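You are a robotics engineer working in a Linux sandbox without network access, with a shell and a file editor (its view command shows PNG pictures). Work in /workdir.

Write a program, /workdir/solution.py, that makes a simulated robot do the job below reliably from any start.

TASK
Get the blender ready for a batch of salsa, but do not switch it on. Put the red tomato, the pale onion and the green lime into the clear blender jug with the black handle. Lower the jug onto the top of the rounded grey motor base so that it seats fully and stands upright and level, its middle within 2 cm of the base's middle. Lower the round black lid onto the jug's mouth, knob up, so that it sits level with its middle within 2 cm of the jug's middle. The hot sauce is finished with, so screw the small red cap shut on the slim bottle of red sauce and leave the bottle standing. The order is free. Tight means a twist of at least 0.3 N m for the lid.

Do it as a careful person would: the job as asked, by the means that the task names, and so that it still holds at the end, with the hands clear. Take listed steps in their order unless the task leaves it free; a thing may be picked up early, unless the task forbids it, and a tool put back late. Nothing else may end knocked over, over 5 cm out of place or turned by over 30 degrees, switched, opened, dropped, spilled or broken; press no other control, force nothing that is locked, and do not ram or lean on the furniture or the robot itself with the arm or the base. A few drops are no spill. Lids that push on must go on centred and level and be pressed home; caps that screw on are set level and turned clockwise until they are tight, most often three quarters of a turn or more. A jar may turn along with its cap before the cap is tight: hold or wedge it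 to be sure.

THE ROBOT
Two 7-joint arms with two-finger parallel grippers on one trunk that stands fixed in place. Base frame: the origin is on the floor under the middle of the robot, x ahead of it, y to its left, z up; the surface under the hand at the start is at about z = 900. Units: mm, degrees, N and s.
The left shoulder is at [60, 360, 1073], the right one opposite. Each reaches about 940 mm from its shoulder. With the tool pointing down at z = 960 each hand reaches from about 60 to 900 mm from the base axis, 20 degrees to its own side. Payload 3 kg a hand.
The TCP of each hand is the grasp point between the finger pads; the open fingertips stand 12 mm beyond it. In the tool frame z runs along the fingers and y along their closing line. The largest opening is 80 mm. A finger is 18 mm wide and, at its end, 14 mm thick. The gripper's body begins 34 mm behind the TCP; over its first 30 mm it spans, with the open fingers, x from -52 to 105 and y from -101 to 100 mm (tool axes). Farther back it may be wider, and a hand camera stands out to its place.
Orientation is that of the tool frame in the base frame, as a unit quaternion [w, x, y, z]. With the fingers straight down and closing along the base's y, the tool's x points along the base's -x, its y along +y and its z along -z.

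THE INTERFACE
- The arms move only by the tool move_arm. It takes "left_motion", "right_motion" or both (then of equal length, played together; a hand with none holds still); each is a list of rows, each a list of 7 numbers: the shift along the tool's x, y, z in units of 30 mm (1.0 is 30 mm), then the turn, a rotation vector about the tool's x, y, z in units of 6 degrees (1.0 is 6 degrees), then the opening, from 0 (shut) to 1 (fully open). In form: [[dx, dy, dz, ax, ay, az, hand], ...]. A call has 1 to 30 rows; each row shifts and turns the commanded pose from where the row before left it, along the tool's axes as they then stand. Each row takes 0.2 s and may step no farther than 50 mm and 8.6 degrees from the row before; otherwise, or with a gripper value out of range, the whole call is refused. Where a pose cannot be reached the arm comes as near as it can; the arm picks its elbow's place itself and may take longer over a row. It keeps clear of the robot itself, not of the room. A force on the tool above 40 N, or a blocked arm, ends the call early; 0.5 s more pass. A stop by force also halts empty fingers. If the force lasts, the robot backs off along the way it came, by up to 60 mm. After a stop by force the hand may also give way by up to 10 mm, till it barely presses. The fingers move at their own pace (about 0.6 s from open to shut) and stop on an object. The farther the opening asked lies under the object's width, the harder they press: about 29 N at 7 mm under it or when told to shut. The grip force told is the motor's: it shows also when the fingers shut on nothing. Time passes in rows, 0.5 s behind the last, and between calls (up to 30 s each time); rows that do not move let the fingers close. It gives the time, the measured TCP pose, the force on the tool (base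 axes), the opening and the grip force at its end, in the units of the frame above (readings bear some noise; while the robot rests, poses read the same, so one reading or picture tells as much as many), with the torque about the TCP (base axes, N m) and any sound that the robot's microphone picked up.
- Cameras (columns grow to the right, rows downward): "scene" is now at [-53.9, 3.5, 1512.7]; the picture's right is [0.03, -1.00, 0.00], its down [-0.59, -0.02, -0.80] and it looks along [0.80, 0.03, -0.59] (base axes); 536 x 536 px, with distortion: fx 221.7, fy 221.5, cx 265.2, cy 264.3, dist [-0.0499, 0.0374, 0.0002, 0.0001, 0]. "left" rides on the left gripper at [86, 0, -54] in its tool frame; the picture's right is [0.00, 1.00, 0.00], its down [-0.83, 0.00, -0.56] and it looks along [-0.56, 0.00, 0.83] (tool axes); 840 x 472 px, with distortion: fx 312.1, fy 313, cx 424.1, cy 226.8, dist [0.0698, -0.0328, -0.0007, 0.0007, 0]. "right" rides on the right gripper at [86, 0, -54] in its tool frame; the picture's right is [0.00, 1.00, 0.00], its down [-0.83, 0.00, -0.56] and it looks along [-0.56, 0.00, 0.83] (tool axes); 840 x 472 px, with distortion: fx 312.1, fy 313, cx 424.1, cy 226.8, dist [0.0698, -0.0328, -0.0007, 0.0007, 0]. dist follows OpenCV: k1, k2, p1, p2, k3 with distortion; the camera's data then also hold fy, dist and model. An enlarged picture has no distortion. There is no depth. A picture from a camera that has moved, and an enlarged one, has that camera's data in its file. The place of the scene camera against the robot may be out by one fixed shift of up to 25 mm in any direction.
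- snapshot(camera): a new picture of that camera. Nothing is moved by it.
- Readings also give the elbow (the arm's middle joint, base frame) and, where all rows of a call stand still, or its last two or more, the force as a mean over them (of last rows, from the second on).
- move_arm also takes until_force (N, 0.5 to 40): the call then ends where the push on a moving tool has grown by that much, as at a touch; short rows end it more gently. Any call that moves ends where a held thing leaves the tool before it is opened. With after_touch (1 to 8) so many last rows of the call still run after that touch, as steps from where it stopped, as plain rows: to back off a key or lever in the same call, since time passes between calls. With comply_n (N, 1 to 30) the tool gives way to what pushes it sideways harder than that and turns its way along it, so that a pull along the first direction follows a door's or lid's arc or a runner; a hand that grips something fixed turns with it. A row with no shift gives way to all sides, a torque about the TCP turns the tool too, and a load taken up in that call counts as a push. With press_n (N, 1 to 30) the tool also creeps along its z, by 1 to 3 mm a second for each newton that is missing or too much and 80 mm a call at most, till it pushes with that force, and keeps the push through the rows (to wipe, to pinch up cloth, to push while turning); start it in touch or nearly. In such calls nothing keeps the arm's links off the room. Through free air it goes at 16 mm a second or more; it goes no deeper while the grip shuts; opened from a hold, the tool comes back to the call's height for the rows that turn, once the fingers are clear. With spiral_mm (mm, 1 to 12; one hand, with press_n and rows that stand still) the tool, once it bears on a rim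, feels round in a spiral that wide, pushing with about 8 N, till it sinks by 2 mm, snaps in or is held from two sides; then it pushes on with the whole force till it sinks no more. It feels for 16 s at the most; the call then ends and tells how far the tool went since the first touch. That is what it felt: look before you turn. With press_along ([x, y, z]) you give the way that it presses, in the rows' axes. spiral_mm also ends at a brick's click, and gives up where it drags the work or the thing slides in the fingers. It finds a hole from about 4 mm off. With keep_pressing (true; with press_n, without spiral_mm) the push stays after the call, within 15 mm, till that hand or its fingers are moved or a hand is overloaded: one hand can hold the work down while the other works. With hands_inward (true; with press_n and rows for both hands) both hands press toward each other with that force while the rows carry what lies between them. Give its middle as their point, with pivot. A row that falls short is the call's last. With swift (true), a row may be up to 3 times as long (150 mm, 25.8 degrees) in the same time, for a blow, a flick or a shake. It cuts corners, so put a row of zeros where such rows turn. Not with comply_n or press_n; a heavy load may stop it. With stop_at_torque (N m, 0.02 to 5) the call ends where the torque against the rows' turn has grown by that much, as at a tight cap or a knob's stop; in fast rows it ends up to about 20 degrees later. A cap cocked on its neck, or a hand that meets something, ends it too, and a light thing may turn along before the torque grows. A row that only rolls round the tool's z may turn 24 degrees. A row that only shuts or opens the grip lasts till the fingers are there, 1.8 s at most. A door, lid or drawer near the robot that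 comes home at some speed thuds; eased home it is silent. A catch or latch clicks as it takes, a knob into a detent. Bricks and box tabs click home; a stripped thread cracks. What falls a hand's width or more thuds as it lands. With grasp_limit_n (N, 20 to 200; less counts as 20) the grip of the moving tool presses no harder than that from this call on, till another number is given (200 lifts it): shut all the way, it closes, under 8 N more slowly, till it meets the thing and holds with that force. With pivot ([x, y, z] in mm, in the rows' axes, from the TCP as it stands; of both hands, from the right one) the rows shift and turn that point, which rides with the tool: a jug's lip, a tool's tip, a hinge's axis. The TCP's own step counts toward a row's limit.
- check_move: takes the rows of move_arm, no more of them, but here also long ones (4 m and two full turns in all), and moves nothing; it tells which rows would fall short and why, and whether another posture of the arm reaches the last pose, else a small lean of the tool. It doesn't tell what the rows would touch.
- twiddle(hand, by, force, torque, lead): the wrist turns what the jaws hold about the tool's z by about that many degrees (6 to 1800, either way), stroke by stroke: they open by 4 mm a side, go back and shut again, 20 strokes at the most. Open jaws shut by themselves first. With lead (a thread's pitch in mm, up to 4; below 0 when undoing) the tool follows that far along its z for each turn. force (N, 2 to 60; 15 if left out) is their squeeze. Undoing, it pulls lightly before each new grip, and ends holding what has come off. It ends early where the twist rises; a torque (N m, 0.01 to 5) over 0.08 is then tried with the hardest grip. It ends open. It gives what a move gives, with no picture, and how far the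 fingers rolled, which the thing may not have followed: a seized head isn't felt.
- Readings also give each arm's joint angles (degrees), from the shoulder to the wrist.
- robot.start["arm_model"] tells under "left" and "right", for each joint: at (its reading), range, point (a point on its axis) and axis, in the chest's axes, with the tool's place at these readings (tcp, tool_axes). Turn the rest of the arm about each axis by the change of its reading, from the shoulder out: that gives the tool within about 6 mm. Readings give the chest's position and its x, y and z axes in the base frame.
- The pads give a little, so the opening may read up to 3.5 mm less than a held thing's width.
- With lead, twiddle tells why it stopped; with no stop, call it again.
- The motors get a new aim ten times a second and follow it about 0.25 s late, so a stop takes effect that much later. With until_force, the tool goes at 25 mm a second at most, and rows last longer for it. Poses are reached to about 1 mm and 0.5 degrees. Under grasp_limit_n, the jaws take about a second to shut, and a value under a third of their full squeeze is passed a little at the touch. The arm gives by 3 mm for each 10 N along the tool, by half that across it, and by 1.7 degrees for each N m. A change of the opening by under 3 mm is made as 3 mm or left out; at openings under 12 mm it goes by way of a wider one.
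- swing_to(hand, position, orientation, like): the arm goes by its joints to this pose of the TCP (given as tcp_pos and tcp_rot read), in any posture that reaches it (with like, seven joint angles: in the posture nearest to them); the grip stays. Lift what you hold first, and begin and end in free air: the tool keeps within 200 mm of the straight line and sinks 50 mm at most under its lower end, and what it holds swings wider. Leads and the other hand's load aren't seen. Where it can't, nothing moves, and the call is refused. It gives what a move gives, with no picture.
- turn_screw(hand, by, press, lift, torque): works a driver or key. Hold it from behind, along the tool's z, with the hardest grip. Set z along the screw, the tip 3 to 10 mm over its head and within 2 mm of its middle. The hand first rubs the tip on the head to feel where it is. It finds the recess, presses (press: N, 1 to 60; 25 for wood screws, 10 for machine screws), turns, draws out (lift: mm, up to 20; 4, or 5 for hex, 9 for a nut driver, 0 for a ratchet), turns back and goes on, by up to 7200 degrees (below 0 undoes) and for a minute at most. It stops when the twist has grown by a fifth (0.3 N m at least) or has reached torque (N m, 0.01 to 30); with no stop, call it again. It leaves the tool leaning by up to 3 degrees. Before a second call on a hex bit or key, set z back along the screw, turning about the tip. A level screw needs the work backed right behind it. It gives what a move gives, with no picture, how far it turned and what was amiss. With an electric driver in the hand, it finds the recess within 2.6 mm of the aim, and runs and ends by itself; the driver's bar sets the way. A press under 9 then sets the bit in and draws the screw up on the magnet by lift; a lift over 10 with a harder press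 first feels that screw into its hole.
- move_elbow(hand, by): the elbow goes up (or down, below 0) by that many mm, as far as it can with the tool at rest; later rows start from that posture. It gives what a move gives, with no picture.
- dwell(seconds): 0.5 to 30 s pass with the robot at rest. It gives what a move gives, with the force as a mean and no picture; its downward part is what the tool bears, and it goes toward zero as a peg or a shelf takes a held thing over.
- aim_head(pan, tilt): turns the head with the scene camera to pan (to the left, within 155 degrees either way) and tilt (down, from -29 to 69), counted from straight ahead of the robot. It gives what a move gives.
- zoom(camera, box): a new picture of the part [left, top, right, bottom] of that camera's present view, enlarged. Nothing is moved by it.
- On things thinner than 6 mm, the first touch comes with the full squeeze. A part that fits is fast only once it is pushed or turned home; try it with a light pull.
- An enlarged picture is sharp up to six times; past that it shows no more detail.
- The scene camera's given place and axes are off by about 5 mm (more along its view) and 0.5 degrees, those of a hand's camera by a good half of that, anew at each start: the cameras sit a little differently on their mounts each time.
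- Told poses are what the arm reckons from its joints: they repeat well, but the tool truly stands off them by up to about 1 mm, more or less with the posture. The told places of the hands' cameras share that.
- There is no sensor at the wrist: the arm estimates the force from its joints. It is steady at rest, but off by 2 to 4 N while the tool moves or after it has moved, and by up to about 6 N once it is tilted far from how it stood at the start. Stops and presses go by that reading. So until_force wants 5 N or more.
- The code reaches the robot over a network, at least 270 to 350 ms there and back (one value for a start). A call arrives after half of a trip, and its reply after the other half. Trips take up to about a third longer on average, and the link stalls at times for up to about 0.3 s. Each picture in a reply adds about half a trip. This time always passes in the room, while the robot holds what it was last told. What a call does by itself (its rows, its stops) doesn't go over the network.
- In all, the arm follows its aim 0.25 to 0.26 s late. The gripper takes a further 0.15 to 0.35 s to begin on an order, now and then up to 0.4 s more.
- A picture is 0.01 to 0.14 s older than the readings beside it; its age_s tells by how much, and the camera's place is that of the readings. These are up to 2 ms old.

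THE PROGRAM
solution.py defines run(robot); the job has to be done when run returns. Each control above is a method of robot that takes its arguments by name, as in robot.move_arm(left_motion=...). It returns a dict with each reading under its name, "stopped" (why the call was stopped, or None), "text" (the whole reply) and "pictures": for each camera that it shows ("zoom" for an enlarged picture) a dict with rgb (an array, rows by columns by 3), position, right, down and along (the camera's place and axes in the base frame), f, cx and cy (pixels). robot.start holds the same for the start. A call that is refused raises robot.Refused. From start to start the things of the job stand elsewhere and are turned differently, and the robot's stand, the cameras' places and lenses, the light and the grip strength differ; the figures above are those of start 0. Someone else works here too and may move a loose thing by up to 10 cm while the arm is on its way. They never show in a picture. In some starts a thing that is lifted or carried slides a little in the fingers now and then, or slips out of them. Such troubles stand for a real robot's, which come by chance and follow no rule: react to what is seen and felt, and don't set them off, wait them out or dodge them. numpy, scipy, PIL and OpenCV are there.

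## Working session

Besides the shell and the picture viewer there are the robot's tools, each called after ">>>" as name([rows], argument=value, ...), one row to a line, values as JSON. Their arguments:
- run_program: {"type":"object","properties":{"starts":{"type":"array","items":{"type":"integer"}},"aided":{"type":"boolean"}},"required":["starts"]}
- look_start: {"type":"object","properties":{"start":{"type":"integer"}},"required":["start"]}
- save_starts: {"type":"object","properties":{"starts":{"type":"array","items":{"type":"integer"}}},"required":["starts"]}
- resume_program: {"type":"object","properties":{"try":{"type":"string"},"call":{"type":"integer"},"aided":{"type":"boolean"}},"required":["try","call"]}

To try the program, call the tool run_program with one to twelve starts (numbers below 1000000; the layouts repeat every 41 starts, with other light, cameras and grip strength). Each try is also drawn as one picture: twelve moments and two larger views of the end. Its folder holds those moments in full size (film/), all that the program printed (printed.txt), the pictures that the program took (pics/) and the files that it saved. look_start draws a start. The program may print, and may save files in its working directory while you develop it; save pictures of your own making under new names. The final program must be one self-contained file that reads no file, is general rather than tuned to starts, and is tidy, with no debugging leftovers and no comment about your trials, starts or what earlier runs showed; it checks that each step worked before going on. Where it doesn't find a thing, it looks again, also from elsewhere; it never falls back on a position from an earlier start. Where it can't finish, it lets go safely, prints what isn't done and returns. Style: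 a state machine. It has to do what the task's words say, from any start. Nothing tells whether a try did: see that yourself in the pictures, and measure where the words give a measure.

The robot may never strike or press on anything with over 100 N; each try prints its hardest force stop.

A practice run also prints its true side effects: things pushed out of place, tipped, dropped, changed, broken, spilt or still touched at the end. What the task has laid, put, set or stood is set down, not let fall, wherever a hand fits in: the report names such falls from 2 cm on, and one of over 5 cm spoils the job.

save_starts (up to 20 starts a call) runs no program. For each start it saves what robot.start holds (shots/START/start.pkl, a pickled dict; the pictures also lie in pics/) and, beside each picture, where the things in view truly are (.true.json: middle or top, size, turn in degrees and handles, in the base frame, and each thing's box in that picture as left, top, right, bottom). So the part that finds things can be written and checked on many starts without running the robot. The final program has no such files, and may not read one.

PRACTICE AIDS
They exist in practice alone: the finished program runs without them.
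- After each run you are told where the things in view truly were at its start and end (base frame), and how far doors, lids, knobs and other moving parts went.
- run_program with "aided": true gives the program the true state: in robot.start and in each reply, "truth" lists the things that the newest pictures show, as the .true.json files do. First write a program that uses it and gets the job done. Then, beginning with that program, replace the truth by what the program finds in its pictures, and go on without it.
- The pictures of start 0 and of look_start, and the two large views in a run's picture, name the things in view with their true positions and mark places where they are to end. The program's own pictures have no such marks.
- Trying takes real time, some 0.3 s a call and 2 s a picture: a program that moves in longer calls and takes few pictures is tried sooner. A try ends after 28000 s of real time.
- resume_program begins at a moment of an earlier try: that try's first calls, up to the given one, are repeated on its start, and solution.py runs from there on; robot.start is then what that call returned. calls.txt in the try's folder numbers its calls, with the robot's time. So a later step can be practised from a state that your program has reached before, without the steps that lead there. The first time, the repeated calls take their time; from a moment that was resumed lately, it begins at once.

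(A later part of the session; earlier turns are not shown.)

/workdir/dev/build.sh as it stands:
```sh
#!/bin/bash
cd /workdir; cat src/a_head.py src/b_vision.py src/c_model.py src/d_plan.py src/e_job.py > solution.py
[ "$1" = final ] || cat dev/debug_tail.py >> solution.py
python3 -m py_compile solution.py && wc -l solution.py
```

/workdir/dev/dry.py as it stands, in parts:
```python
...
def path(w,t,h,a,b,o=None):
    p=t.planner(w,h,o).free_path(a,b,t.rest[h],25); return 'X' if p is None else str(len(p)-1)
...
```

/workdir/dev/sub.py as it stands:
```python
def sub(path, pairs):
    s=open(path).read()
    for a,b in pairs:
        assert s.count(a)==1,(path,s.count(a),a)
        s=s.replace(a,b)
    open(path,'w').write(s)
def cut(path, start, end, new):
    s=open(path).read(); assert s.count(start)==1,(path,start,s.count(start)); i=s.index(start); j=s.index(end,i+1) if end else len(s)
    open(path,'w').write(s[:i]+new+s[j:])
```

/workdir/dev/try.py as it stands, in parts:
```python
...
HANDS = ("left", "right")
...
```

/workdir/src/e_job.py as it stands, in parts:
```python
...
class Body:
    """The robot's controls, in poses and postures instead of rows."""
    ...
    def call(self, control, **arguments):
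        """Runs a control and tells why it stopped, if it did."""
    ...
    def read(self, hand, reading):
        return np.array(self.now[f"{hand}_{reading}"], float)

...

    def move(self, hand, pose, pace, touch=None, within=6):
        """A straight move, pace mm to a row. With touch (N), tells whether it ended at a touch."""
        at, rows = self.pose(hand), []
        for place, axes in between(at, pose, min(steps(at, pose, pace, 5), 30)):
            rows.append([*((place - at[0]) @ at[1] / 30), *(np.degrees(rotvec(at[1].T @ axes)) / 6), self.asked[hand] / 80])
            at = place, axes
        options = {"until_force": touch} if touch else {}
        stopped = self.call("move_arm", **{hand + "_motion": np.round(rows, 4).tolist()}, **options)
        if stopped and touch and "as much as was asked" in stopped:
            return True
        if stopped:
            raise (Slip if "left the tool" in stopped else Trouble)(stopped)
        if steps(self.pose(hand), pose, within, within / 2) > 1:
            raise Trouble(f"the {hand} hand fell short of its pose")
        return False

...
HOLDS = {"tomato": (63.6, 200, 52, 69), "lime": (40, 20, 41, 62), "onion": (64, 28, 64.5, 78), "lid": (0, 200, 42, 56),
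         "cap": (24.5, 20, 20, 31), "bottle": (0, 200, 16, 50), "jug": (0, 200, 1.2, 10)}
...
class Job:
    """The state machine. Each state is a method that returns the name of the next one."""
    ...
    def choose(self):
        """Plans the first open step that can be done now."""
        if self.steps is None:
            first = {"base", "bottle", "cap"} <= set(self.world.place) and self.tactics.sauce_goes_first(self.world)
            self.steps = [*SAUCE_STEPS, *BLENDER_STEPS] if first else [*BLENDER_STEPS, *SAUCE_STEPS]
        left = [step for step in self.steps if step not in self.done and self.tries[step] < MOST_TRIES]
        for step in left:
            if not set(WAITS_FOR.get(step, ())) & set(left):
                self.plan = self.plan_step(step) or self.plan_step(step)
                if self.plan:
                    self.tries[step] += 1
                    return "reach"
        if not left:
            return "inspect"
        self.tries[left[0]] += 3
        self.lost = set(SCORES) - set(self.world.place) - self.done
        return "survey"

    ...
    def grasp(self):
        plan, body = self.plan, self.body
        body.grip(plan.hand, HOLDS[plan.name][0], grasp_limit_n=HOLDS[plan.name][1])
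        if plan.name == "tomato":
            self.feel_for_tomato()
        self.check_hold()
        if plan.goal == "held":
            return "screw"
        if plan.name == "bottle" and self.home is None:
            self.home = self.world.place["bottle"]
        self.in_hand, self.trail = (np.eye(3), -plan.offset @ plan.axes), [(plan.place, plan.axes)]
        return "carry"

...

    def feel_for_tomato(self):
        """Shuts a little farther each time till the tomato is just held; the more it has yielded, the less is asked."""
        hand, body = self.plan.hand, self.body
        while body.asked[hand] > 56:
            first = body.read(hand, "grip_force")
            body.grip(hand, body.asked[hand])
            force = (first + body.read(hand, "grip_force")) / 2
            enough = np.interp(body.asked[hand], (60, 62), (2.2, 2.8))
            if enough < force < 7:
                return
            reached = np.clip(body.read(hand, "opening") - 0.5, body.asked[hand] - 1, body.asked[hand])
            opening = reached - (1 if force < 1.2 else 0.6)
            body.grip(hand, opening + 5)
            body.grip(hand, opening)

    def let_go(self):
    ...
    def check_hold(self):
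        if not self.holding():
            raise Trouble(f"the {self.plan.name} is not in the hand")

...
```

```bash
cd /workdir && grep -l "63.6:" runs/*/printed.txt | wc -l; for f in $(grep -l "63.6:" runs/*/printed.txt); do echo "== $f"; grep "63.6:" $f | cut -c1-700; done | tail -80
```

```text
22
== runs/024_start5/printed.txt
4  65.4: 65.4/0.0 64.8: 64.4/0.0 64.2: 64.4/0.1 63.6: 63.6/0.2 63.0: 62.9/1.4 62.4: 61.4/2.7
10  65.4: 65.4/0.0 64.8: 64.2/0.1 64.2: 64.2/0.1 63.6: 63.3/0.1 63.0: 63.3/0.0 62.4: 62.5/0.1 61.8: 61.8/1.2 61.2: 61.4/2.0S>61.4/2.5
16  65.4: 65.2/0.1 64.8: 65.2/0.2 64.2: 64.2/0.1 63.6: 63.3/0.1 63.0: 63.3/0.1 62.4: 62.1/0.1 61.8: 62.1/0.0 61.2: 61.4/0.4 60.6: 60.6/1.4 60.0: 60.0/1.6 59.4: 59.5/3.3
22  65.4: 65.4/0.0 64.8: 65.4/0.0 64.2: 64.2/0.2 63.6: 63.3/0.0 63.0: 63.3/0.1 62.4: 62.3/0.1 61.8: 62.3/0.1 61.2: 61.4/0.0 60.6: 60.2/0.2 60.0: 60.2/0.1 59.4: 59.5/0.3 58.8: 58.7/1.0S>58.7/1.3 58.2: 58.1/2.0S>58.1/2.1
== runs/033_start5/printed.txt
63.6:63.1/4.2S>4.6 | 63.9:63.6/2.6S>3.0 | 63.7:63.5/3.1S>3.7 | 63.7:63.5/2.6S>3.2 | 63.6:63.5/2.7S>3.6 | 63.5:63.8/2.0>2.4 | 63.1:63.6/2.8>2.5 | 62.8:62.5/5.0S>4.8 | 63.1:62.5/4.9S>5.1 | 63.4:63.1/3.9S>3.7 | 63.6:63.5/3.5S>3.0 | 63.6:63.5/3.3S>3.2 | 63.6:63.5/3.0S>3.1 | 63.5:62.9/4.6S>4.5 | 63.8:63.5/2.9S>2.7 | 63.6:63.5/3.7S>3.2 | 63.6:63.5/2.8S>3.4 | 63.6:63.5/2.9S>2.9 | 63.4:62.9/4.6S>4.6 | 63.7:63.5/3.0S>3.1 | 63.6:63.5/3.0S>2.5 | 63.4:58.0/18.1S>0.1 | 62.2:62.3/0.1>0.1 | 61.0:59.7/3.4>3.6 | 61.1:62.7/0.1>0.0 | 59.9:60.0/2.4>2.5 | 59.5:59.9/2.9>3.3 | 59.4:59.1/4.6S>4.8 | 59.7:59.7/3.7S>4.1 | 60.0:59.7/3.6S>3.5 | 60.1:59.7/2.9S>3.5 | 60.0:59.7/2.8S>3.3 | 59.9:59.7/3.6S>3.5 | 60.0:59.7/3.0
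== runs/034_start0/printed.txt
63.6:64.0/2.1>2.2 | 62.9:58.8/16.0S>1.8 | 62.0:62.5/2.0>1.5 | 61.1:61.8/3.1>3.3 | 60.8:61.8/3.4>2.6 | 60.4:61.4/4.2>4.4 | 60.5:61.4/4.1>3.0 | 60.3:61.0/4.8>4.4 | 60.5:61.4/4.2>4.1 | 60.6:61.4/4.4>3.7 | 60.6:61.8/3.5>3.1 | 60.3:61.0/4.3>4.3 | 60.5:61.4/3.8>4.3 | 60.5:61.8/4.1>3.9 | 60.5:61.0/2.6S>3.9 | 60.2:57.4/18.9S>1.4 | 59.1:59.9/3.0>3.2 | 58.8:59.9/3.0>3.2 | 58.4:59.6/4.5>4.4 | 58.6:59.6/3.5>4.1 | 58.5:59.9/3.5>3.2 | 58.3:59.2/4.5>4.7 | 58.5:59.6/2.9>3.6 | 58.2:59.2/4.5>4.5 | 58.4:59.6/3.6>3.6 | 58.2:59.2/4.6>4.6 | 58.5:59.6/4.2>3.7 | 58.5:59.6/3.5>3.6 | 58.3:59.2/4.2>4.3 | 58.4:59.6/4.1>4.0 | 58.4:59.6/3.2>3.5 | 58.1:59.2/3.9>4.3 | 58.2:59.6/3.5>4.1 | 58.1:59.2/4.6>4.2 | 58.3:59.6/3.8>3
== runs/035_start9/printed.txt
63.6:62.4/2.9>2.8 | 63.1:63.6/0.0>0.1 | 61.9:58.1/17.8S>1.9 | 61.1:57.7/18.2S>2.2 | 60.4:56.9/18.5S>2.0 | 59.6:56.2/19.5S>1.9 | 58.7:58.9/4.1S>4.3 | 58.8:55.4/19.2S>1.9 | 58.0:58.5/3.5>3.8 | 57.8:58.5/3.1>2.8 | 57.4:57.3/28.9S>2.9 | 57.0:53.8/19.2S>2.8 | 56.5:53.4/20.4S>0.9 | 55.3:56.6/4.2>4.0 | 55.3:52.6/21.0S>20.6 | 55.6:56.2/2.3>2.4 | 55.0:52.3/21.0S>20.4 | 55.3:55.8/2.9>3.2 | 54.9:55.8/3.6>3.3 | 54.7:52.3/21.5S>20.4 | 55.0:55.4/3.2>4.0 | 54.8:55.4/3.3>3.4 | 54.6:55.4/3.4>3.0 | 54.2:51.9/21.0S>20.7 | 54.5:51.9/20.8S>23.8 | 54.8:51.9/20.1S>2.9 | 54.4:51.9/21.1S>20.9 | 54.7:51.9/20.8S>20.4 | 55.0:55.0/3.9>3.4 | 54.9:51.9/20.3S>1.9 | 54.0:55.0/4.6>4.1 | 54.2:55.0/3.7>3.6 | 54.0:51.5/21.8S>21
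== runs/061_start3018/printed.txt
63.6:62.4/3.2 63.6:62.4/2.5 62.6:63.0/2.0 62.6:63.0/2.2 61.6:62.2/3.0 61.6:62.2/2.7 60.6:61.6/4.4 60.6:61.6/3.6 60.0:61.3/5.1 60.0:61.3/4.9 60.0:61.3/4.6 60.0:61.3/5.2 60.0:61.3/4.8 60.0:61.3/4.7 60.0:61.3/4.2 
== runs/061_start3020/printed.txt
63.6:62.3/4.1 63.6:62.3/4.0 62.6:62.7/2.6 62.6:62.7/2.8 61.6:61.6/5.5! 61.6:61.6/5.5 61.6:61.6/5.7 61.0:61.6/4.6 61.0:61.6/4.5 60.0:60.8/5.1! 60.0:60.8/5.3 60.0:60.8/5.5 64.4:64.2/1.0 59.4:58.9/0.4! 59.4:54.3/20.2 59.4:59.7/0.7 63.8:63.8/0.1 58.8:58.9/0.4 58.8:58.9/1.0 62.8:63.1/0.1 57.8:57.0/4.7! 57.8:57.0/4.4 57.8:57.0/4.5 61.8:61.9/0.1 56.8:57.0/4.8 56.8:57.0/4.7! 56.8:57.0/5.5! 56.8:57.0/4.9 61.2:60.8/0.0 56.2:57.0/5.0 56.2:57.0/4.6 60.6:61.2/0.0 55.6:56.6/5.9 55.6:56.6/6.8 55.6:56.6/6.1 55.6:56.6/6.4 55.6:56.6/6.2 55.6:56.6/5.9 55.6:56.6/5.7 
== runs/061_start3022/printed.txt
63.6:62.8/3.1 63.6:62.6/3.8 62.6:62.6/4.0 62.6:62.6/4.1! 62.6:62.6/4.1 61.6:62.6/4.1 61.6:62.6/3.6 60.6:62.2/5.3 60.6:62.2/5.1 64.6:65.3/1.2 59.6:61.3/6.6 59.6:61.3/7.1 64.0:64.2/1.9 59.0:59.8/6.3! 59.0:59.9/6.5 59.0:59.9/6.5 63.4:63.1/1.0 58.4:58.8/2.2! 58.4:58.6/1.3 58.4:58.6/1.1 62.4:62.6/0.0 57.4:53.0/20.6! 57.4:57.8/0.7 57.4:57.8/0.8 61.4:61.9/0.0 56.4:52.4/20.5! 56.4:56.9/0.3 56.4:56.9/0.6 60.4:61.0/0.0 55.4:55.0/3.8! 55.4:55.0/3.5 55.4:55.0/3.5 59.4:59.0/0.0 54.4:55.0/3.5 54.4:55.0/3.4 58.4:58.0/0.0 53.4:54.4/5.1 53.4:54.4/5.6 57.4:57.4/0.0 52.4:54.1/6.5 52.4:54.1/6.5 56.8:57.1/0.0 51.8:53.3/9.6 51.8:53.3/8.8 51.8:53.3/9.6 51.8:53.3/9.7 51.8:53.3/9.5 51.8:53.3/9.8 51.8:53.3/9.4 
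== runs/061_start3023/printed.txt
63.6:64.1/0.7 63.6:64.1/0.1 62.6:62.3/3.1! 62.6:62.3/3.9 62.6:62.3/3.6 61.6:62.3/3.1 61.6:62.3/2.9 60.6:61.9/4.6 60.6:61.9/4.7 64.6:64.8/0.0 59.6:60.8/6.4 59.6:60.8/6.4 63.6:64.1/1.2 58.6:60.5/7.2 58.6:60.5/7.0 62.6:63.4/2.1 57.6:59.8/10.2 57.6:59.8/9.8 57.6:59.8/10.1 57.6:59.8/10.1 57.6:59.8/10.1 57.6:59.8/9.8 57.6:59.8/9.5 
== runs/061_start3024/printed.txt
63.6:62.8/2.3 63.6:62.8/2.9 63.0:63.4/2.2 63.0:63.4/1.4 62.0:62.6/2.7 62.0:62.6/2.6 61.4:61.5/2.1! 61.4:62.2/2.9 61.4:62.2/4.0 61.4:62.2/3.3 61.4:62.2/3.2 61.4:62.2/3.5 61.4:62.2/3.6 61.4:62.2/2.9 
== runs/061_start3025/printed.txt
63.6:63.2/3.4! 63.6:63.2/3.6 63.6:63.2/3.6 62.6:63.2/3.7 62.6:63.2/4.0 61.6:56.7/17.7! 61.6:62.0/0.7 61.6:62.0/0.2 60.6:60.8/0.3 60.6:60.8/0.4 64.6:64.8/0.0 59.6:54.6/18.4! 59.6:54.9/18.0 59.6:60.1/0.3 63.6:63.9/0.1 58.6:53.9/18.8! 58.6:57.4/2.2 58.6:59.2/1.5 62.6:63.2/0.0 57.6:57.0/3.2! 57.6:57.0/3.4 57.6:57.0/3.8 61.6:61.1/0.0 56.6:52.4/21.0! 56.6:56.7/1.3 56.6:57.4/0.7 60.6:60.8/0.1 55.6:51.5/21.5! 55.6:53.0/26.3 55.6:56.1/1.6 55.6:55.8/0.2 carry: the tomato is not in the hand
63.6:63.2/0.0 63.6:63.5/0.4 62.6:62.6/0.8 62.6:62.6/1.0 61.6:62.0/1.3 61.6:62.0/1.7 60.6:60.8/4.0! 60.6:60.8/3.7 60.6:60.8/3.6! 60.6:60.8/3.6 64.6:64.8/0.1 59.6:60.8/4.1 59.6:60.8/4.4 63.6:63.9/0.2 58.6:60.1/4.9 58.6:60.1/5.3 62.6:63.2/0.2 57.6:59.2/8.6 57.6:59.2/8.3 61.6:60.5/4.7 56.6:58.3/11.3 56.6:58.3/11.4 56.6:58.3/11.0 56.6:58.3/11.0 56.6:58.3/11.8 56.6:58.3/11.2 56.6:58.3/11.2 
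== runs/061_start3026/printed.txt
63.6:64.0/0.1 63.6:64.0/0.3 62.6:62.5/1.7! 62.6:62.7/2.0 62.6:62.5/1.8 61.6:57.0/15.3! 61.6:61.6/0.4 61.6:61.6/0.1 60.6:59.5/3.7 60.6:59.5/3.6 64.6:64.5/0.0 59.6:59.4/3.2! 59.6:59.4/3.7 59.6:59.4/3.4 63.6:63.4/0.0 58.6:58.3/7.3! 58.6:58.3/6.8 58.6:58.3/6.8 62.6:62.2/0.0 57.6:57.3/10.0! 57.6:57.3/10.1 57.6:57.3/10.3 61.6:61.5/0.4 56.6:54.4/24.9! 56.6:56.5/0.5 56.6:56.5/1.2 60.6:60.6/0.1 55.6:51.6/18.8! 55.6:56.1/0.9 55.6:55.9/0.1 59.6:60.1/0.0 54.6:54.1/3.2! 54.6:54.1/3.6 54.6:54.1/3.4 58.6:58.2/0.1 53.6:54.3/3.2 53.6:54.3/3.7 57.6:57.3/0.0 52.6:49.5/20.5! 52.6:52.6/1.7 52.6:52.6/2.1 56.6:56.7/0.0 51.6:51.8/4.0 51.6:51.8/4.4! 51.6:51.8/4.0 55.6:55.6/0.1 50.6:51.0/2.5! 50.6:51.1/3.4 50.6:51.1/
== runs/061_start3027/printed.txt
63.6:62.0/2.7 50.0:55.6/15.7 50.0:52.8/15.6 limit20 52.8 15.6
== runs/063_start2/printed.txt
63.6:61.9/2.7 63.6:61.9/3.3 63.6:61.9/3.1 63.6:61.9/2.9 63.6:61.9/3.2 63.6:61.9/3.1 63.6:61.9/3.2 
== runs/063_start24/printed.txt
63.6:62.7/3.2 63.6:62.7/3.5 63.6:62.7/3.6 63.6:62.7/4.0 63.6:62.7/3.8 63.6:62.7/3.4 63.6:62.7/3.2 63.6:62.7/3.8 
== runs/063_start3017/printed.txt
63.6:58.3/17.9! 63.6:63.8/0.6 63.6:63.8/0.3 62.3:61.6/2.9! 62.3:61.6/2.8 62.3:61.6/2.2 60.7:61.5/2.9 60.7:61.5/3.5 60.7:61.5/3.5 60.7:61.5/3.5 60.7:61.5/3.4 60.7:61.5/3.6 60.7:61.5/3.8 
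== runs/063_start3019/printed.txt
63.6:63.7/0.8 63.6:64.0/0.9 62.5:59.4/16.3! 62.5:62.9/2.1 62.5:62.9/1.9 61.8:58.9/16.8! 61.8:62.4/2.0 61.8:62.4/2.2 61.2:58.6/17.4! 61.2:58.3/16.9 61.2:60.2/21.7 59.6:60.8/4.4 59.6:60.8/4.6 59.6:60.8/4.9 59.6:60.8/4.7 59.6:60.8/4.4 59.6:60.8/5.2 59.6:60.8/4.4 
== runs/063_start3020/printed.txt
63.6:63.8/0.1 63.6:63.8/0.0 62.3:62.3/1.7! 62.3:62.3/1.6 62.3:62.3/1.9 61.2:60.4/5.2! 61.2:60.8/5.6 61.2:60.8/5.3 61.2:60.4/5.0 61.2:60.4/5.4 61.2:60.4/4.5 61.2:60.4/4.8 61.2:60.4/5.4 
== runs/063_start3024/printed.txt
63.6:63.4/2.8! 63.6:63.4/2.9 63.6:63.4/3.2 63.6:63.4/2.9 63.6:63.4/2.5 63.6:63.4/3.4 63.6:63.4/2.2 63.6:63.4/2.3 
== runs/063_start3026/printed.txt
63.6:62.2/3.0 63.6:62.4/2.5 62.0:61.9/3.7! 62.0:61.9/3.6 62.0:61.9/3.7 62.0:61.9/3.4 62.0:61.9/3.4 62.0:61.9/3.6 62.0:61.9/3.0 62.0:61.9/3.5 
== runs/063_start31/printed.txt
63.6:64.2/0.8 63.6:64.0/0.7 62.5:63.2/1.7 62.5:63.2/1.9 61.9:58.8/17.4! 61.9:59.2/17.4 61.9:62.8/2.2 61.3:62.0/3.7 61.3:62.0/3.0 61.3:62.0/3.1 61.3:62.0/3.4 61.3:62.0/3.3 61.3:62.0/3.4 61.3:62.0/3.0 
== runs/063_start40/printed.txt
63.6:63.4/0.6 63.6:63.7/1.3 62.2:59.7/17.5! 62.2:58.4/14.0 62.2:62.4/1.1 61.3:62.0/1.4 61.3:62.0/1.9 60.7:60.1/20.8! 60.7:61.4/1.1 60.7:61.4/2.1 60.1:61.1/1.7 60.1:61.1/1.7 59.5:56.8/16.4! 59.5:60.1/2.1 59.5:60.1/2.3 58.9:60.1/1.8 58.9:60.1/2.2 63.3:63.0/0.1 58.3:59.4/3.4 58.3:59.4/3.4 58.3:59.4/3.5 58.3:59.4/3.3 58.3:59.4/4.0 58.3:59.4/3.5 58.3:59.4/3.9 
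== runs/063_start6/printed.txt
63.6:62.1/2.5 63.6:62.1/2.7 62.0:62.8/2.0 62.0:62.8/2.2 61.4:56.8/16.4! 61.4:61.4/0.0 61.4:61.4/0.1 59.9:59.1/3.6 59.9:59.1/2.8 59.9:58.9/2.9 59.9:58.9/2.5 59.9:58.9/3.0 59.9:58.9/2.9 59.9:58.9/2.5 
```

```bash
cd /workdir && ls runs/069_start3053/pics | sed -n 1,60p | tr '\n' ' '; cat runs/069_start3053/printed.txt | head -30; cat runs/070_start3053/solution.py; cat runs/070_start3053/printed.txt | head; grep -n "GRIPS" -A6 src/d_plan.py | head -40
```

```text
000_left.json 000_left.png 000_right.json 000_right.png 000_scene.json 000_scene.png 004_left.json 004_left.png 005_right.json 005_right.png 010_right.json 010_right.png 015_left.json 015_left.png 016_right.json 016_right.png 022_left.json 022_left.png 025_left.json 025_left.png 027_left.json 027_left.png 031_left.json 031_left.png 033_right.json 033_right.png 036_left.json 036_left.png 040_left.json 040_left.png 043_left.json 043_left.png 044_right.json 044_right.png 046_left.json 046_left.png 051_left.json 051_left.png 056_left.json 056_left.png 057_right.json 057_right.png 062_left.json 062_left.png 065_left.json 065_left.png 067_left.json 067_left.png 074_left.json 074_left.png 079_left.json 079_left.png 083_left.json 083_left.png 084_right.json 084_right.png 089_right.json 089_right.png 091_right.json 091_right.png reach: the jug is not where it was expected
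The blender is ready and the sauce is shut.
def run(robot):
    s=robot.start; print({k:s[k] for k in ('right_opening','right_grip_force','right_tcp_pos','right_ft_force')})
{'right_opening': 58.1, 'right_grip_force': 3.2, 'right_tcp_pos': [460.3, -150.5, 922.6], 'right_ft_force': [0.1, -0.8, -0.7]}
10:GRIPS = {
11-    "tomato": (80, (-30, -15, 0, 15, 30, 45), 0, 0.3), "lime": (76, (-30, -15, 0, 15, 30, 45), 15, 0.1),
12-    "onion": (80, (-30, 0, 15, 30, 40, 50), 40, 0.6), "lid": (78, (-10, 0, 12, 25, 35, 43, 50), 12, 0.3),
13-    "cap": (52, (-25, -12, 0, 12, 25, 40), 0, 0.4), "bottle": (56, (-33, -24, -12, 0), -12, 0.15),
14-    "jug": (40, (-20, -10, 0, 10, 20, 30, 38, 45), 0, 0.8),
15-}
16-
--
54:    _, leans, best_lean, weight = GRIPS[name]
55-    yaw, lean, side = grid(np.arange(0, 360, 10), leans, (-1, 1) if name == "jug" else (0,)).T
56-    axes, tilt = tool_axes(yaw, lean, 180), np.radians(np.abs(lean))
57-    tip = 12 * np.cos(tilt) + 9 * np.sin(tilt)
58-    cost = weight * np.abs(lean - best_lean)
59-    short, height = 0 * yaw, 0 * yaw
60-    if name == "jug":
--
164:        opening, skip = GRIPS[name][0], held(name)
165-        batch = Batch(batch, load=load_in_tool(name, self.world.yaw[name], batch.axes, batch.offset))
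166-        batch = batch.times(max(12, 1500 // len(batch.cost)))
167-        size = len(batch.cost)
168-        goal = goals.take(self.rng.integers(len(goals.cost), size=size))
169-        turn = bearing(goal.foot - self.arm.shoulder) - bearing(batch.place - self.arm.shoulder)
170-        turn = np.clip(turn * self.rng.random(size) + self.rng.normal(0, 100 if "lean" in goals else 40, size), -170, 170)
--
196:        opening, skip, size = GRIPS[name][0], held(name), len(batch.cost)
197-        lifted, hover = batch.place + LIFT * UP, batch.end + HOVER * UP
198-        rise = self.rng.choice([0, 0, 25, 50, 90, 150, 220], size)
199-        level = np.maximum(lifted[:, 2], hover[:, 2]) + rise
200-        corners = []
201-        for point in (lifted, hover):
202-            back = self.rng.choice([0, 0, 50, 110, 190], size)[:, None] * unit(flat(self.arm.shoulder - point))
--
221:        return self.approaches(batch, GRIPS[name][0], (name,))
222-
223-    def transfer(self, name, goals):
224-        """The best ways, if any, to take a thing from where it is to one of the goals."""
225-        batch = self.fetches(name)
226-        if name == "cap" and goals.foot[0, 2] > COUNTER:
227-            batch = batch.take(batch.lean <= 0)  # at a greater lean the cap hides the neck from the camera
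--
```

```bash
cd /workdir && cat > solution.py <<'E'
import numpy as np
def run(robot):
    now=dict(robot.start); print(now['right_opening'], now['right_tcp_pos'])
    st={'asked':80}
    def grip(o,**k):
        st['asked']=o
        for _ in range(3):
            r=robot.move_arm(right_motion=[[0,0,0,0,0,0,o/80]]*2,**k); now.update(r)
            print(f"{o:.1f}:{r['right_opening']}/{r['right_grip_force']}{'!' if r['stopped'] else ''}",end=' ')
            if r['stopped']: print('[',r['stopped'][:150],']')
            if not r['stopped']: break
    grip(63.6,grasp_limit_n=200)
    while st['asked']>56:
        first=now['right_grip_force']; grip(st['asked']); force=(first+now['right_grip_force'])/2
        if np.interp(st['asked'],(60,62),(2.2,2.8))<force<7: return
        reached=np.clip(now['right_opening']-.5,st['asked']-1,st['asked'])
        o=reached-(1 if force<1.2 else .6)
        grip(o+5); grip(o)
E
```

```text
(no output)
```

>>> resume_program(try="069_start3053", call=99)

```text
start 3053: the program ran to its end; ended at 271 s after 15 calls; force stops 0; side effects: tomato broken; tomato is still touched; picture: runs/071_start3053/film.png
truly, at the start (base frame, mm): tomato middle [458.0, -147.0, 925.0], turned -17.0 degrees; blender jug middle [760.0, 195.0, 1003.0], turned -90.0 degrees; onion middle [571.0, -19.0, 939.0], turned -156.0 degrees; lime middle [456.0, -8.0, 923.0], turned -126.0 degrees; blender middle [810.0, -36.0, 975.0], turned 176.0 degrees; blender lid middle [482.0, 231.0, 919.0], turned 94.0 degrees; hot sauce bottle middle [599.0, -169.0, 991.0], turned 57.0 degrees; microwave time dial middle [483.0, 411.0, 1057.0], turned to 0.0 degrees (shut 0.0, open 330.0); microwave start button middle [492.0, 389.0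, 949.0], slid to -0.0 (shut 0.0, open 2.0); microwave stop button middle [492.0, 433.0, 949.0], slid to -0.0 (shut 0.0, open 2.0); microwave door middle [508.0, 656.0, 1051.0], turned to 0.0 degrees (shut 0.0, open 100.0)
truly, at the end (base frame, mm): tomato middle [457.0, -148.0, 925.0], turned -17.0 degrees; blender jug middle [783.0, -41.0, 1153.0], turned -169.0 degrees; onion middle [827.0, -46.0, 1119.0], turned -162.0 degrees; lime middle [780.0, -10.0, 1130.0], turned -118.0 degrees; blender middle [810.0, -36.0, 975.0], turned 176.0 degrees; blender lid middle [482.0, 231.0, 919.0], turned 94.0 degrees; hot sauce bottle middle [599.0, -169.0, 991.0], turned 57.0 degrees; lid middle [750.0, -200.0, 909.0], turned -90.0 degrees; blender drive middle [810.0, -36.0, 1046.0], turned to 0.0 degrees (shut 0.0, open 180.0); microwave time dial middle [483.0, 411.0, 1057.0], turned to 0.0 degrees (shut 0.0, open 330.0); blender speed dial middle [817.0, 56.0, 985.0], turned to 0.0 degrees (shut 0.0, open 120.0)
truly, parts that move: microwave time dial turns from 0 (shut) to 330 (open) degrees: 0 at the start, 0 to 0 on the way, 0 at the end; microwave start button slides from 0 (shut) to 2 (open) mm: -0 at the start, -0 to -0 on the way, -0 at the end; microwave stop button slides from 0 (shut) to 2 (open) mm: -0 at the start, -0 to -0 on the way, -0 at the end; microwave door turns from 0 (shut) to 100 (open) degrees: 0 at the start, 0 to 0 on the way, 0 at the end; blender drive turns from 0 (shut) to 180 (open) degrees: -0 at the start, -0 to -0 on the way, 0 at the end; blender speed dial turns from 0 (shut) to 120 (open) degrees: 0 at the start, 0 to 0 on the way, 0 at the end; microwave turntable turns from 0 (shut) to 90 (open) degrees: 0 at the start, 0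 to 0 on the way, 0 at the end; right steel cupboard sliding door slides from 0 (shut) to 440 (open) mm: 0 at the start, 0 to 0 on the way, 0 at the end
63.8 [460.5, -150.4, 922.7]
63.6:63.8/0.0 63.6:63.8/0.2 67.3:66.9/0.0 62.3:62.5/1.7 62.3:62.5/2.5 66.4:66.5/0.1 61.4:62.1/2.6 61.4:62.1/2.2 65.8:66.1/0.0 60.8:55.7/16.5! [ stopped in row 2 (right hand): the held thing left the tool; the commanded pose is now the measured one ]
60.8:61.0/0.1 60.8:61.0/0.1 64.5:65.0/0.0 59.5:58.0/2.9 59.5:58.0/3.6
```

```bash
cd /workdir && cp dev/final_v5.py solution.py
```

```text
(no output)
```

```bash
cd /workdir && cat > solution.py <<'E'
import numpy as np, time
def run(robot):
    def show(tag,r): print(f"{tag}:{r['right_opening']}/{r['right_grip_force']}{'!' if r.get('stopped') else ''}@{r['clock']:.1f}",end=' ')
    def row(o,dz=0): return [0,0,dz,0,0,0,o/80]
    for o in [62.3,61.8,61.4,61.4,61.4,61.4,61,61,61,61,60.6,60.6,60.6,60.6,60.2,60.2,60.2,60.2,59.8,59.8,59.8]:
        r=robot.move_arm(right_motion=[row(o+5,-.01),row(o+5)]); show('open',r)
        r=robot.move_arm(right_motion=[row(o,.01)]); show(o,r)
        r=robot.dwell(seconds=.5); show('d',r)
        r=robot.dwell(seconds=.5); show('d',r)
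        print()
E
```

```text
(no output)
```

>>> resume_program(try="069_start3053", call=99)

```text
start 3053: the program ran to its end; ended at 369 s after 84 calls; force stops 0; side effects: tomato is still touched; picture: runs/072_start3053/film.png
truly, at the start (base frame, mm): tomato middle [458.0, -147.0, 925.0], turned -17.0 degrees; blender jug middle [760.0, 195.0, 1003.0], turned -90.0 degrees; onion middle [571.0, -19.0, 939.0], turned -156.0 degrees; lime middle [456.0, -8.0, 923.0], turned -126.0 degrees; blender middle [810.0, -36.0, 975.0], turned 176.0 degrees; blender lid middle [482.0, 231.0, 919.0], turned 94.0 degrees; hot sauce bottle middle [599.0, -169.0, 991.0], turned 57.0 degrees; microwave time dial middle [483.0, 411.0, 1057.0], turned to 0.0 degrees (shut 0.0, open 330.0); microwave start button middle [492.0, 389.0, 949.0], slid to -0.0 (shut 0.0, open 2.0); microwave stop button middle [492.0, 433.0, 949.0], slid to -0.0 (shut 0.0, open 2.0); microwave door middle [508.0, 656.0, 1051.0], turned to 0.0 degrees (shut 0.0, open 100.0)
truly, at the end (base frame, mm): tomato middle [457.0, -148.0, 925.0], turned -18.0 degrees; blender jug middle [783.0, -41.0, 1153.0], turned -169.0 degrees; onion middle [827.0, -46.0, 1119.0], turned -162.0 degrees; lime middle [780.0, -10.0, 1130.0], turned -118.0 degrees; blender middle [810.0, -36.0, 975.0], turned 176.0 degrees; blender lid middle [482.0, 231.0, 919.0], turned 94.0 degrees; hot sauce bottle middle [599.0, -169.0, 991.0], turned 57.0 degrees; lid middle [750.0, -200.0, 909.0], turned -90.0 degrees; microwave time dial middle [483.0, 411.0, 1057.0], turned to 0.0 degrees (shut 0.0, open 330.0); blender speed dial middle [817.0, 56.0, 985.0], turned to 0.0 degrees (shut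 0.0, open 120.0)
truly, parts that move: microwave time dial turns from 0 (shut) to 330 (open) degrees: 0 at the start, 0 to 0 on the way, 0 at the end; microwave start button slides from 0 (shut) to 2 (open) mm: -0 at the start, -0 to -0 on the way, -0 at the end; microwave stop button slides from 0 (shut) to 2 (open) mm: -0 at the start, -0 to -0 on the way, -0 at the end; microwave door turns from 0 (shut) to 100 (open) degrees: 0 at the start, 0 to 0 on the way, 0 at the end; blender speed dial turns from 0 (shut) to 120 (open) degrees: 0 at the start, 0 to 0 on the way, 0 at the end
open:66.9/0.1@251.1 62.3:62.5/1.9@252.5 d:62.5/2.2@253.9 d:62.5/2.2@255.2 
open:66.5/0.1@256.9 61.8:62.1/2.5@258.2 d:62.1/2.7@259.5 d:62.1/3.0@260.9 
open:66.1/0.0@262.4 61.4:61.9/3.1@263.8 d:61.9/2.9@265.1 d:61.9/3.3@266.5 
open:65.9/0.1@268.0 61.4:61.8/2.8@269.5 d:61.9/3.2@270.8 d:61.9/3.2@272.2 
open:66.9/0.1@273.9 61.4:61.6/4.1@275.5 d:61.6/4.1@276.8 d:61.6/3.9@278.2 
open:66.7/0.0@279.6 61.4:62.3/2.7@280.9 d:61.9/3.4@282.3 d:61.9/2.3@283.6 
open:65.9/0.1@284.9 61:61.9/3.6@286.6 d:61.9/3.5@287.9 d:61.9/2.6@289.3 
open:65.9/0.0@290.8 61:61.8/3.6@292.2 d:61.8/3.5@293.6 d:61.8/3.4@294.9 
open:65.7/0.0@296.6 61:61.8/3.9@297.8 d:61.8/3.3@299.2 d:61.8/3.6@300.5 
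open:65.7/0.1@302.0 61:61.8/3.4@303.4 d:61.8/3.6@304.8 d:61.8/3.3@306.1 
open:65.7/0.0@307.9 60.6:61.6/3.5@309.3 d:61.6/3.6@310.6 d:61.6/3.6@312.0 
open:65.5/0.0@313.8 60.6:61.6/3.1@315.3 d:61.6/3.8@316.6 d:61.6/3.2@317.9 
open:65.5/0.1@319.2 60.6:61.6/3.7@320.5 d:61.6/3.8@321.8 d:61.6/4.1@323.2 
open:65.5/0.1@324.7 60.6:61.6/3.3@326.2 d:61.6/4.0@327.5 d:61.6/3.8@328.9 
open:65.5/0.0@330.6 60.2:61.2/8.7@331.9 d:61.2/4.2@333.2 d:61.2/4.6@334.6 
open:65.2/0.0@336.0 60.2:61.4/3.7@337.3 d:61.4/4.3@338.7 d:61.4/4.0@340.0 
open:65.4/0.0@341.3 60.2:61.4/4.1@342.6 d:61.4/3.9@343.9 d:61.4/3.9@345.2 
open:65.4/0.0@347.0 60.2:61.4/3.9@348.3 d:61.6/3.4@349.6 d:61.6/4.4@351.0 
open:64.4/0.1@352.7 59.8:61.0/4.7@354.0 d:61.0/6.0@355.3 d:61.0/4.9@356.7 
open:65.0/0.0@358.0 59.8:61.2/4.6@359.4 d:61.2/4.9@360.8 d:61.2/4.7@362.2 
open:65.2/0.0@363.9 59.8:60.6/4.9@366.1 d:60.8/5.5@367.5 d:60.6/6.0@368.8
```

```bash
cd /workdir && cp dev/final_v5.py solution.py
```

```text
(no output)
```

```bash
cd /workdir && cp -r src src_v5 && python3 - <<'E'
import sys; sys.path.insert(0,'dev')
from sub import sub
sub('src/e_job.py',[
('''    def move(self, hand, pose, pace, touch=None, within=6):''',
'''    def pinch(self, hand, opening, **options):
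        """Opens a little, then lets the fingers come to an opening after the call is over. Gives their steady force."""
        self.asked[hand] = opening
        wider, motion = (opening + 5) / 80, hand + "_motion"
        self.call("move_arm", **{motion: [[0, 0, -0.01, 0, 0, 0, wider], [0, 0, 0, 0, 0, 0, wider]]}, **options)
        self.call("move_arm", **{motion: [[0, 0, 0.01, 0, 0, 0, opening / 80]]})
        forces = []
        for _ in range(3):
            self.call("dwell", seconds=0.5)
            forces.append(self.read(hand, "grip_force"))
        return np.median(forces)

    def move(self, hand, pose, pace, touch=None, within=6):'''),
('''        plan, body = self.plan, self.body
        body.grip(plan.hand, HOLDS[plan.name][0], grasp_limit_n=HOLDS[plan.name][1])
        if plan.name == "tomato":
            self.feel_for_tomato()
        self.check_hold()''',
'''        plan = self.plan
        opening, limit = HOLDS[plan.name][:2]
        if plan.name == "tomato":
            self.feel_for_tomato(opening, limit)
        else:
            self.body.grip(plan.hand, opening, grasp_limit_n=limit)
        self.check_hold()'''),
('''    def feel_for_tomato(self):
        """Shuts a little farther each time till the tomato is just held; the more it has yielded, the less is asked."""
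        hand, body = self.plan.hand, self.body
        while body.asked[hand] > 56:
            first = body.read(hand, "grip_force")
            body.grip(hand, body.asked[hand])
            force = (first + body.read(hand, "grip_force")) / 2
            enough = np.interp(body.asked[hand], (60, 62), (2.2, 2.8))
            if enough < force < 7:
                return
            reached = np.clip(body.read(hand, "opening") - 0.5, body.asked[hand] - 1, body.asked[hand])
            opening = reached - (1 if force < 1.2 else 0.6)
            body.grip(hand, opening + 5)
            body.grip(hand, opening)
''',
'''    def feel_for_tomato(self, opening, limit):
        """Shuts a little farther each time till the tomato is just held; the more it has yielded, the less is asked."""
        while opening > 56:
            force = self.body.pinch(self.plan.hand, opening, grasp_limit_n=limit)
            if force > np.interp(opening, (60, 62), (2.2, 2.8)):
                return
            opening -= 1.2 if force < 1.2 else 0.7
''')])
E
cat > dev/tomtest_tail.py <<'E'

_c2=Body.call
def _c3(self,control,**a):
    r=_c2(self,control,**a)
    for h in HANDS:
        if self.asked[h]<63.7 and (control=='dwell' or h+'_motion' in a):
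            print(f"{'d' if control=='dwell' else format(self.asked[h],'.1f')}:{self.read(h,'opening')}/{self.read(h,'grip_force')}{'!' if r else ''}",end=' ')
    return r
Body.call=_c3
def run(robot):
    j=Job(robot); j.steps=['tomato']
    j.report=j.inspect=lambda:'end'
    j.run()
E
dev/build.sh && cat dev/tomtest_tail.py >> solution.py && python3 -m py_compile solution.py && cat dev/debug_tail.py | head -60
```

```text
1764 solution.py


# ======== practice-only logging
import json, time, os
np.set_printoptions(precision=1, suppress=True, linewidth=220)
_N={'tomato':'tomato','onion':'onion','lime':'lime','lid':'blender lid','jug':'blender jug','base':'blender','bottle':'hot sauce bottle','cap':'lid','cap top':'lid','cap lying':'lid','cap on':'hot sauce bottle','bottle side':'hot sauce bottle','neck':'hot sauce bottle'}
_log=open('log.txt','w'); _T={}; _n=[0]; _shots={}; _clock=[0]
def L(*a): print(f'{_n[0]:3d} {_clock[0]:6.1f}',*a,file=_log,flush=True)
def _tp(n):
    t=_T.get(_N[n])
    if t is None: return None
    p=np.array(t['centre'],float)
    if n=='jug': p=p-25*heading(t['yaw'])
    p[2]=t['foot_top_z'][0]; return p
_call=Body.call
def _c(self,control,**a):
    _n[0]+=1
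    try: r=_call(self,control,**a)
    except Trouble as e: L('REFUSED',e); raise
    _clock[0]=self.now['clock']
    if control=='snapshot':
        _T.clear()
        for t in self.now.get('truth') or []: _T[t['name']]=t
        h=a['camera']; _shots[_n[0]]=dict(hand=h,shift=list(map(float,self.shift[h])),cast=list(map(float,self.cast[h])),truth=dict(_T),pos=self.now[h+'_tcp_pos'],rot=self.now[h+'_tcp_rot'],opening=self.now[h+'_opening'])
        json.dump(_shots,open('shots.json','w'))
    else:
        h=a.get('hand') or ('left' if 'left_motion' in a else 'right')
        L('   ',control,h,self.read(h,'tcp_pos'),'op',self.read(h,'opening'),'gf',self.read(h,'grip_force'),'F',self.read(h,'ft_force'),'q',self.posture(h).round().astype(int),('dq %.0f'%np.abs(self.posture(h)-a['like']).max()) if 'like' in a else '',(r or '')[:110], {k:v for k,v in self.now.items() if k in('fingers rolled','strokes')} or '',[l for l in self.now['text'].split('\n') if not l.startswith(('left','right','clock','chest','head','stopped'))] or '')
    return r
Body.call=_c
_refine=refine; _quiet=[0]
def refine(views,name,place,yaw,reach):
    r=_refine(views,name,place,yaw,reach)
    if not _quiet[0]:
        t=_tp(name); L('  SEE',name,'%.2f'%r[2],'at',r[0],'moved',r[0]-place,'err',None if t is None else r[0]-t,'tilt',_T.get(_N[name],{}).get('tilt'))
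    else: _sc.append('%s %.2f'%(name,r[2]) if reach==10 else '')
    return r
_sc=[]
_sl=slide_in_fingers
def slide_in_fingers(view,name,foot):
    r=_sl(view,name,foot); t=_tp(name); L('  SEE slide',name,'%.2f'%r[1],'drop',r[0],'belief err',None if t is None else foot-t,'tilt',_T.get(_N[name],{}).get('tilt')); return r
_lc=lie_of_cap
def lie_of_cap(view,place,mouth,reach):
    r=_lc(view,place,mouth,reach); L('  SEE lie',mouth,'->',r[1]); return r
_sj=standing_jug
def standing_jug(view,foot,reach,filled):
    r=_sj(view,foot,reach,filled); t=_tp('jug'); L('  SEE jug rim','F' if filled else 'E','%.2f'%r[1],'at',r[0],'moved',r[0]-foot,'err',None if t is None else r[0]-t,'tilt',_T.get(_N['jug'],{}).get('tilt')); return r
_hj=hanging_jug
def hanging_jug(view,middle,drop,last):
    r=_hj(view,middle,drop,last); t=_T.get(_N['jug'],{}); R=Rotation.from_rotvec(np.cross(UP,r[1])).as_matrix(); L('  SEE jug hanging','%.2f'%r[2],'at',r[0],'lean %.1f'%np.degrees(np.arccos(r[1][2])),'middle err',None if not t else r[0]+R@(102.5*UP+25*heading(t['yaw']))-t['centre'],'tilt',t.get('tilt')); return r
_fj=fruit_in_jug
def fruit_in_jug(view,name,foot):
    r=_fj(view,name,foot); L('  SEE in jug',name,'%.2f'%r); return r
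_ft=Job.find_things
def _f(self,views,names):
    _quiet[0]=1; _ft(self,views,names); _quiet[0]=0
    L('  FOUND',' '.join(f'{n}{(self.world.place[n]-_tp(n)).round().astype(int)}' if _tp(n) is not None else f'{n}@{self.world.place[n].round().astype(int)}' for n in self.world.place),'lost',self.lost); L('  CONF',' '.join(x for x in _sc if x)); _sc.clear()
Job.find_things=_f
_search=search
def search(views,name,tiles,allowed):
```

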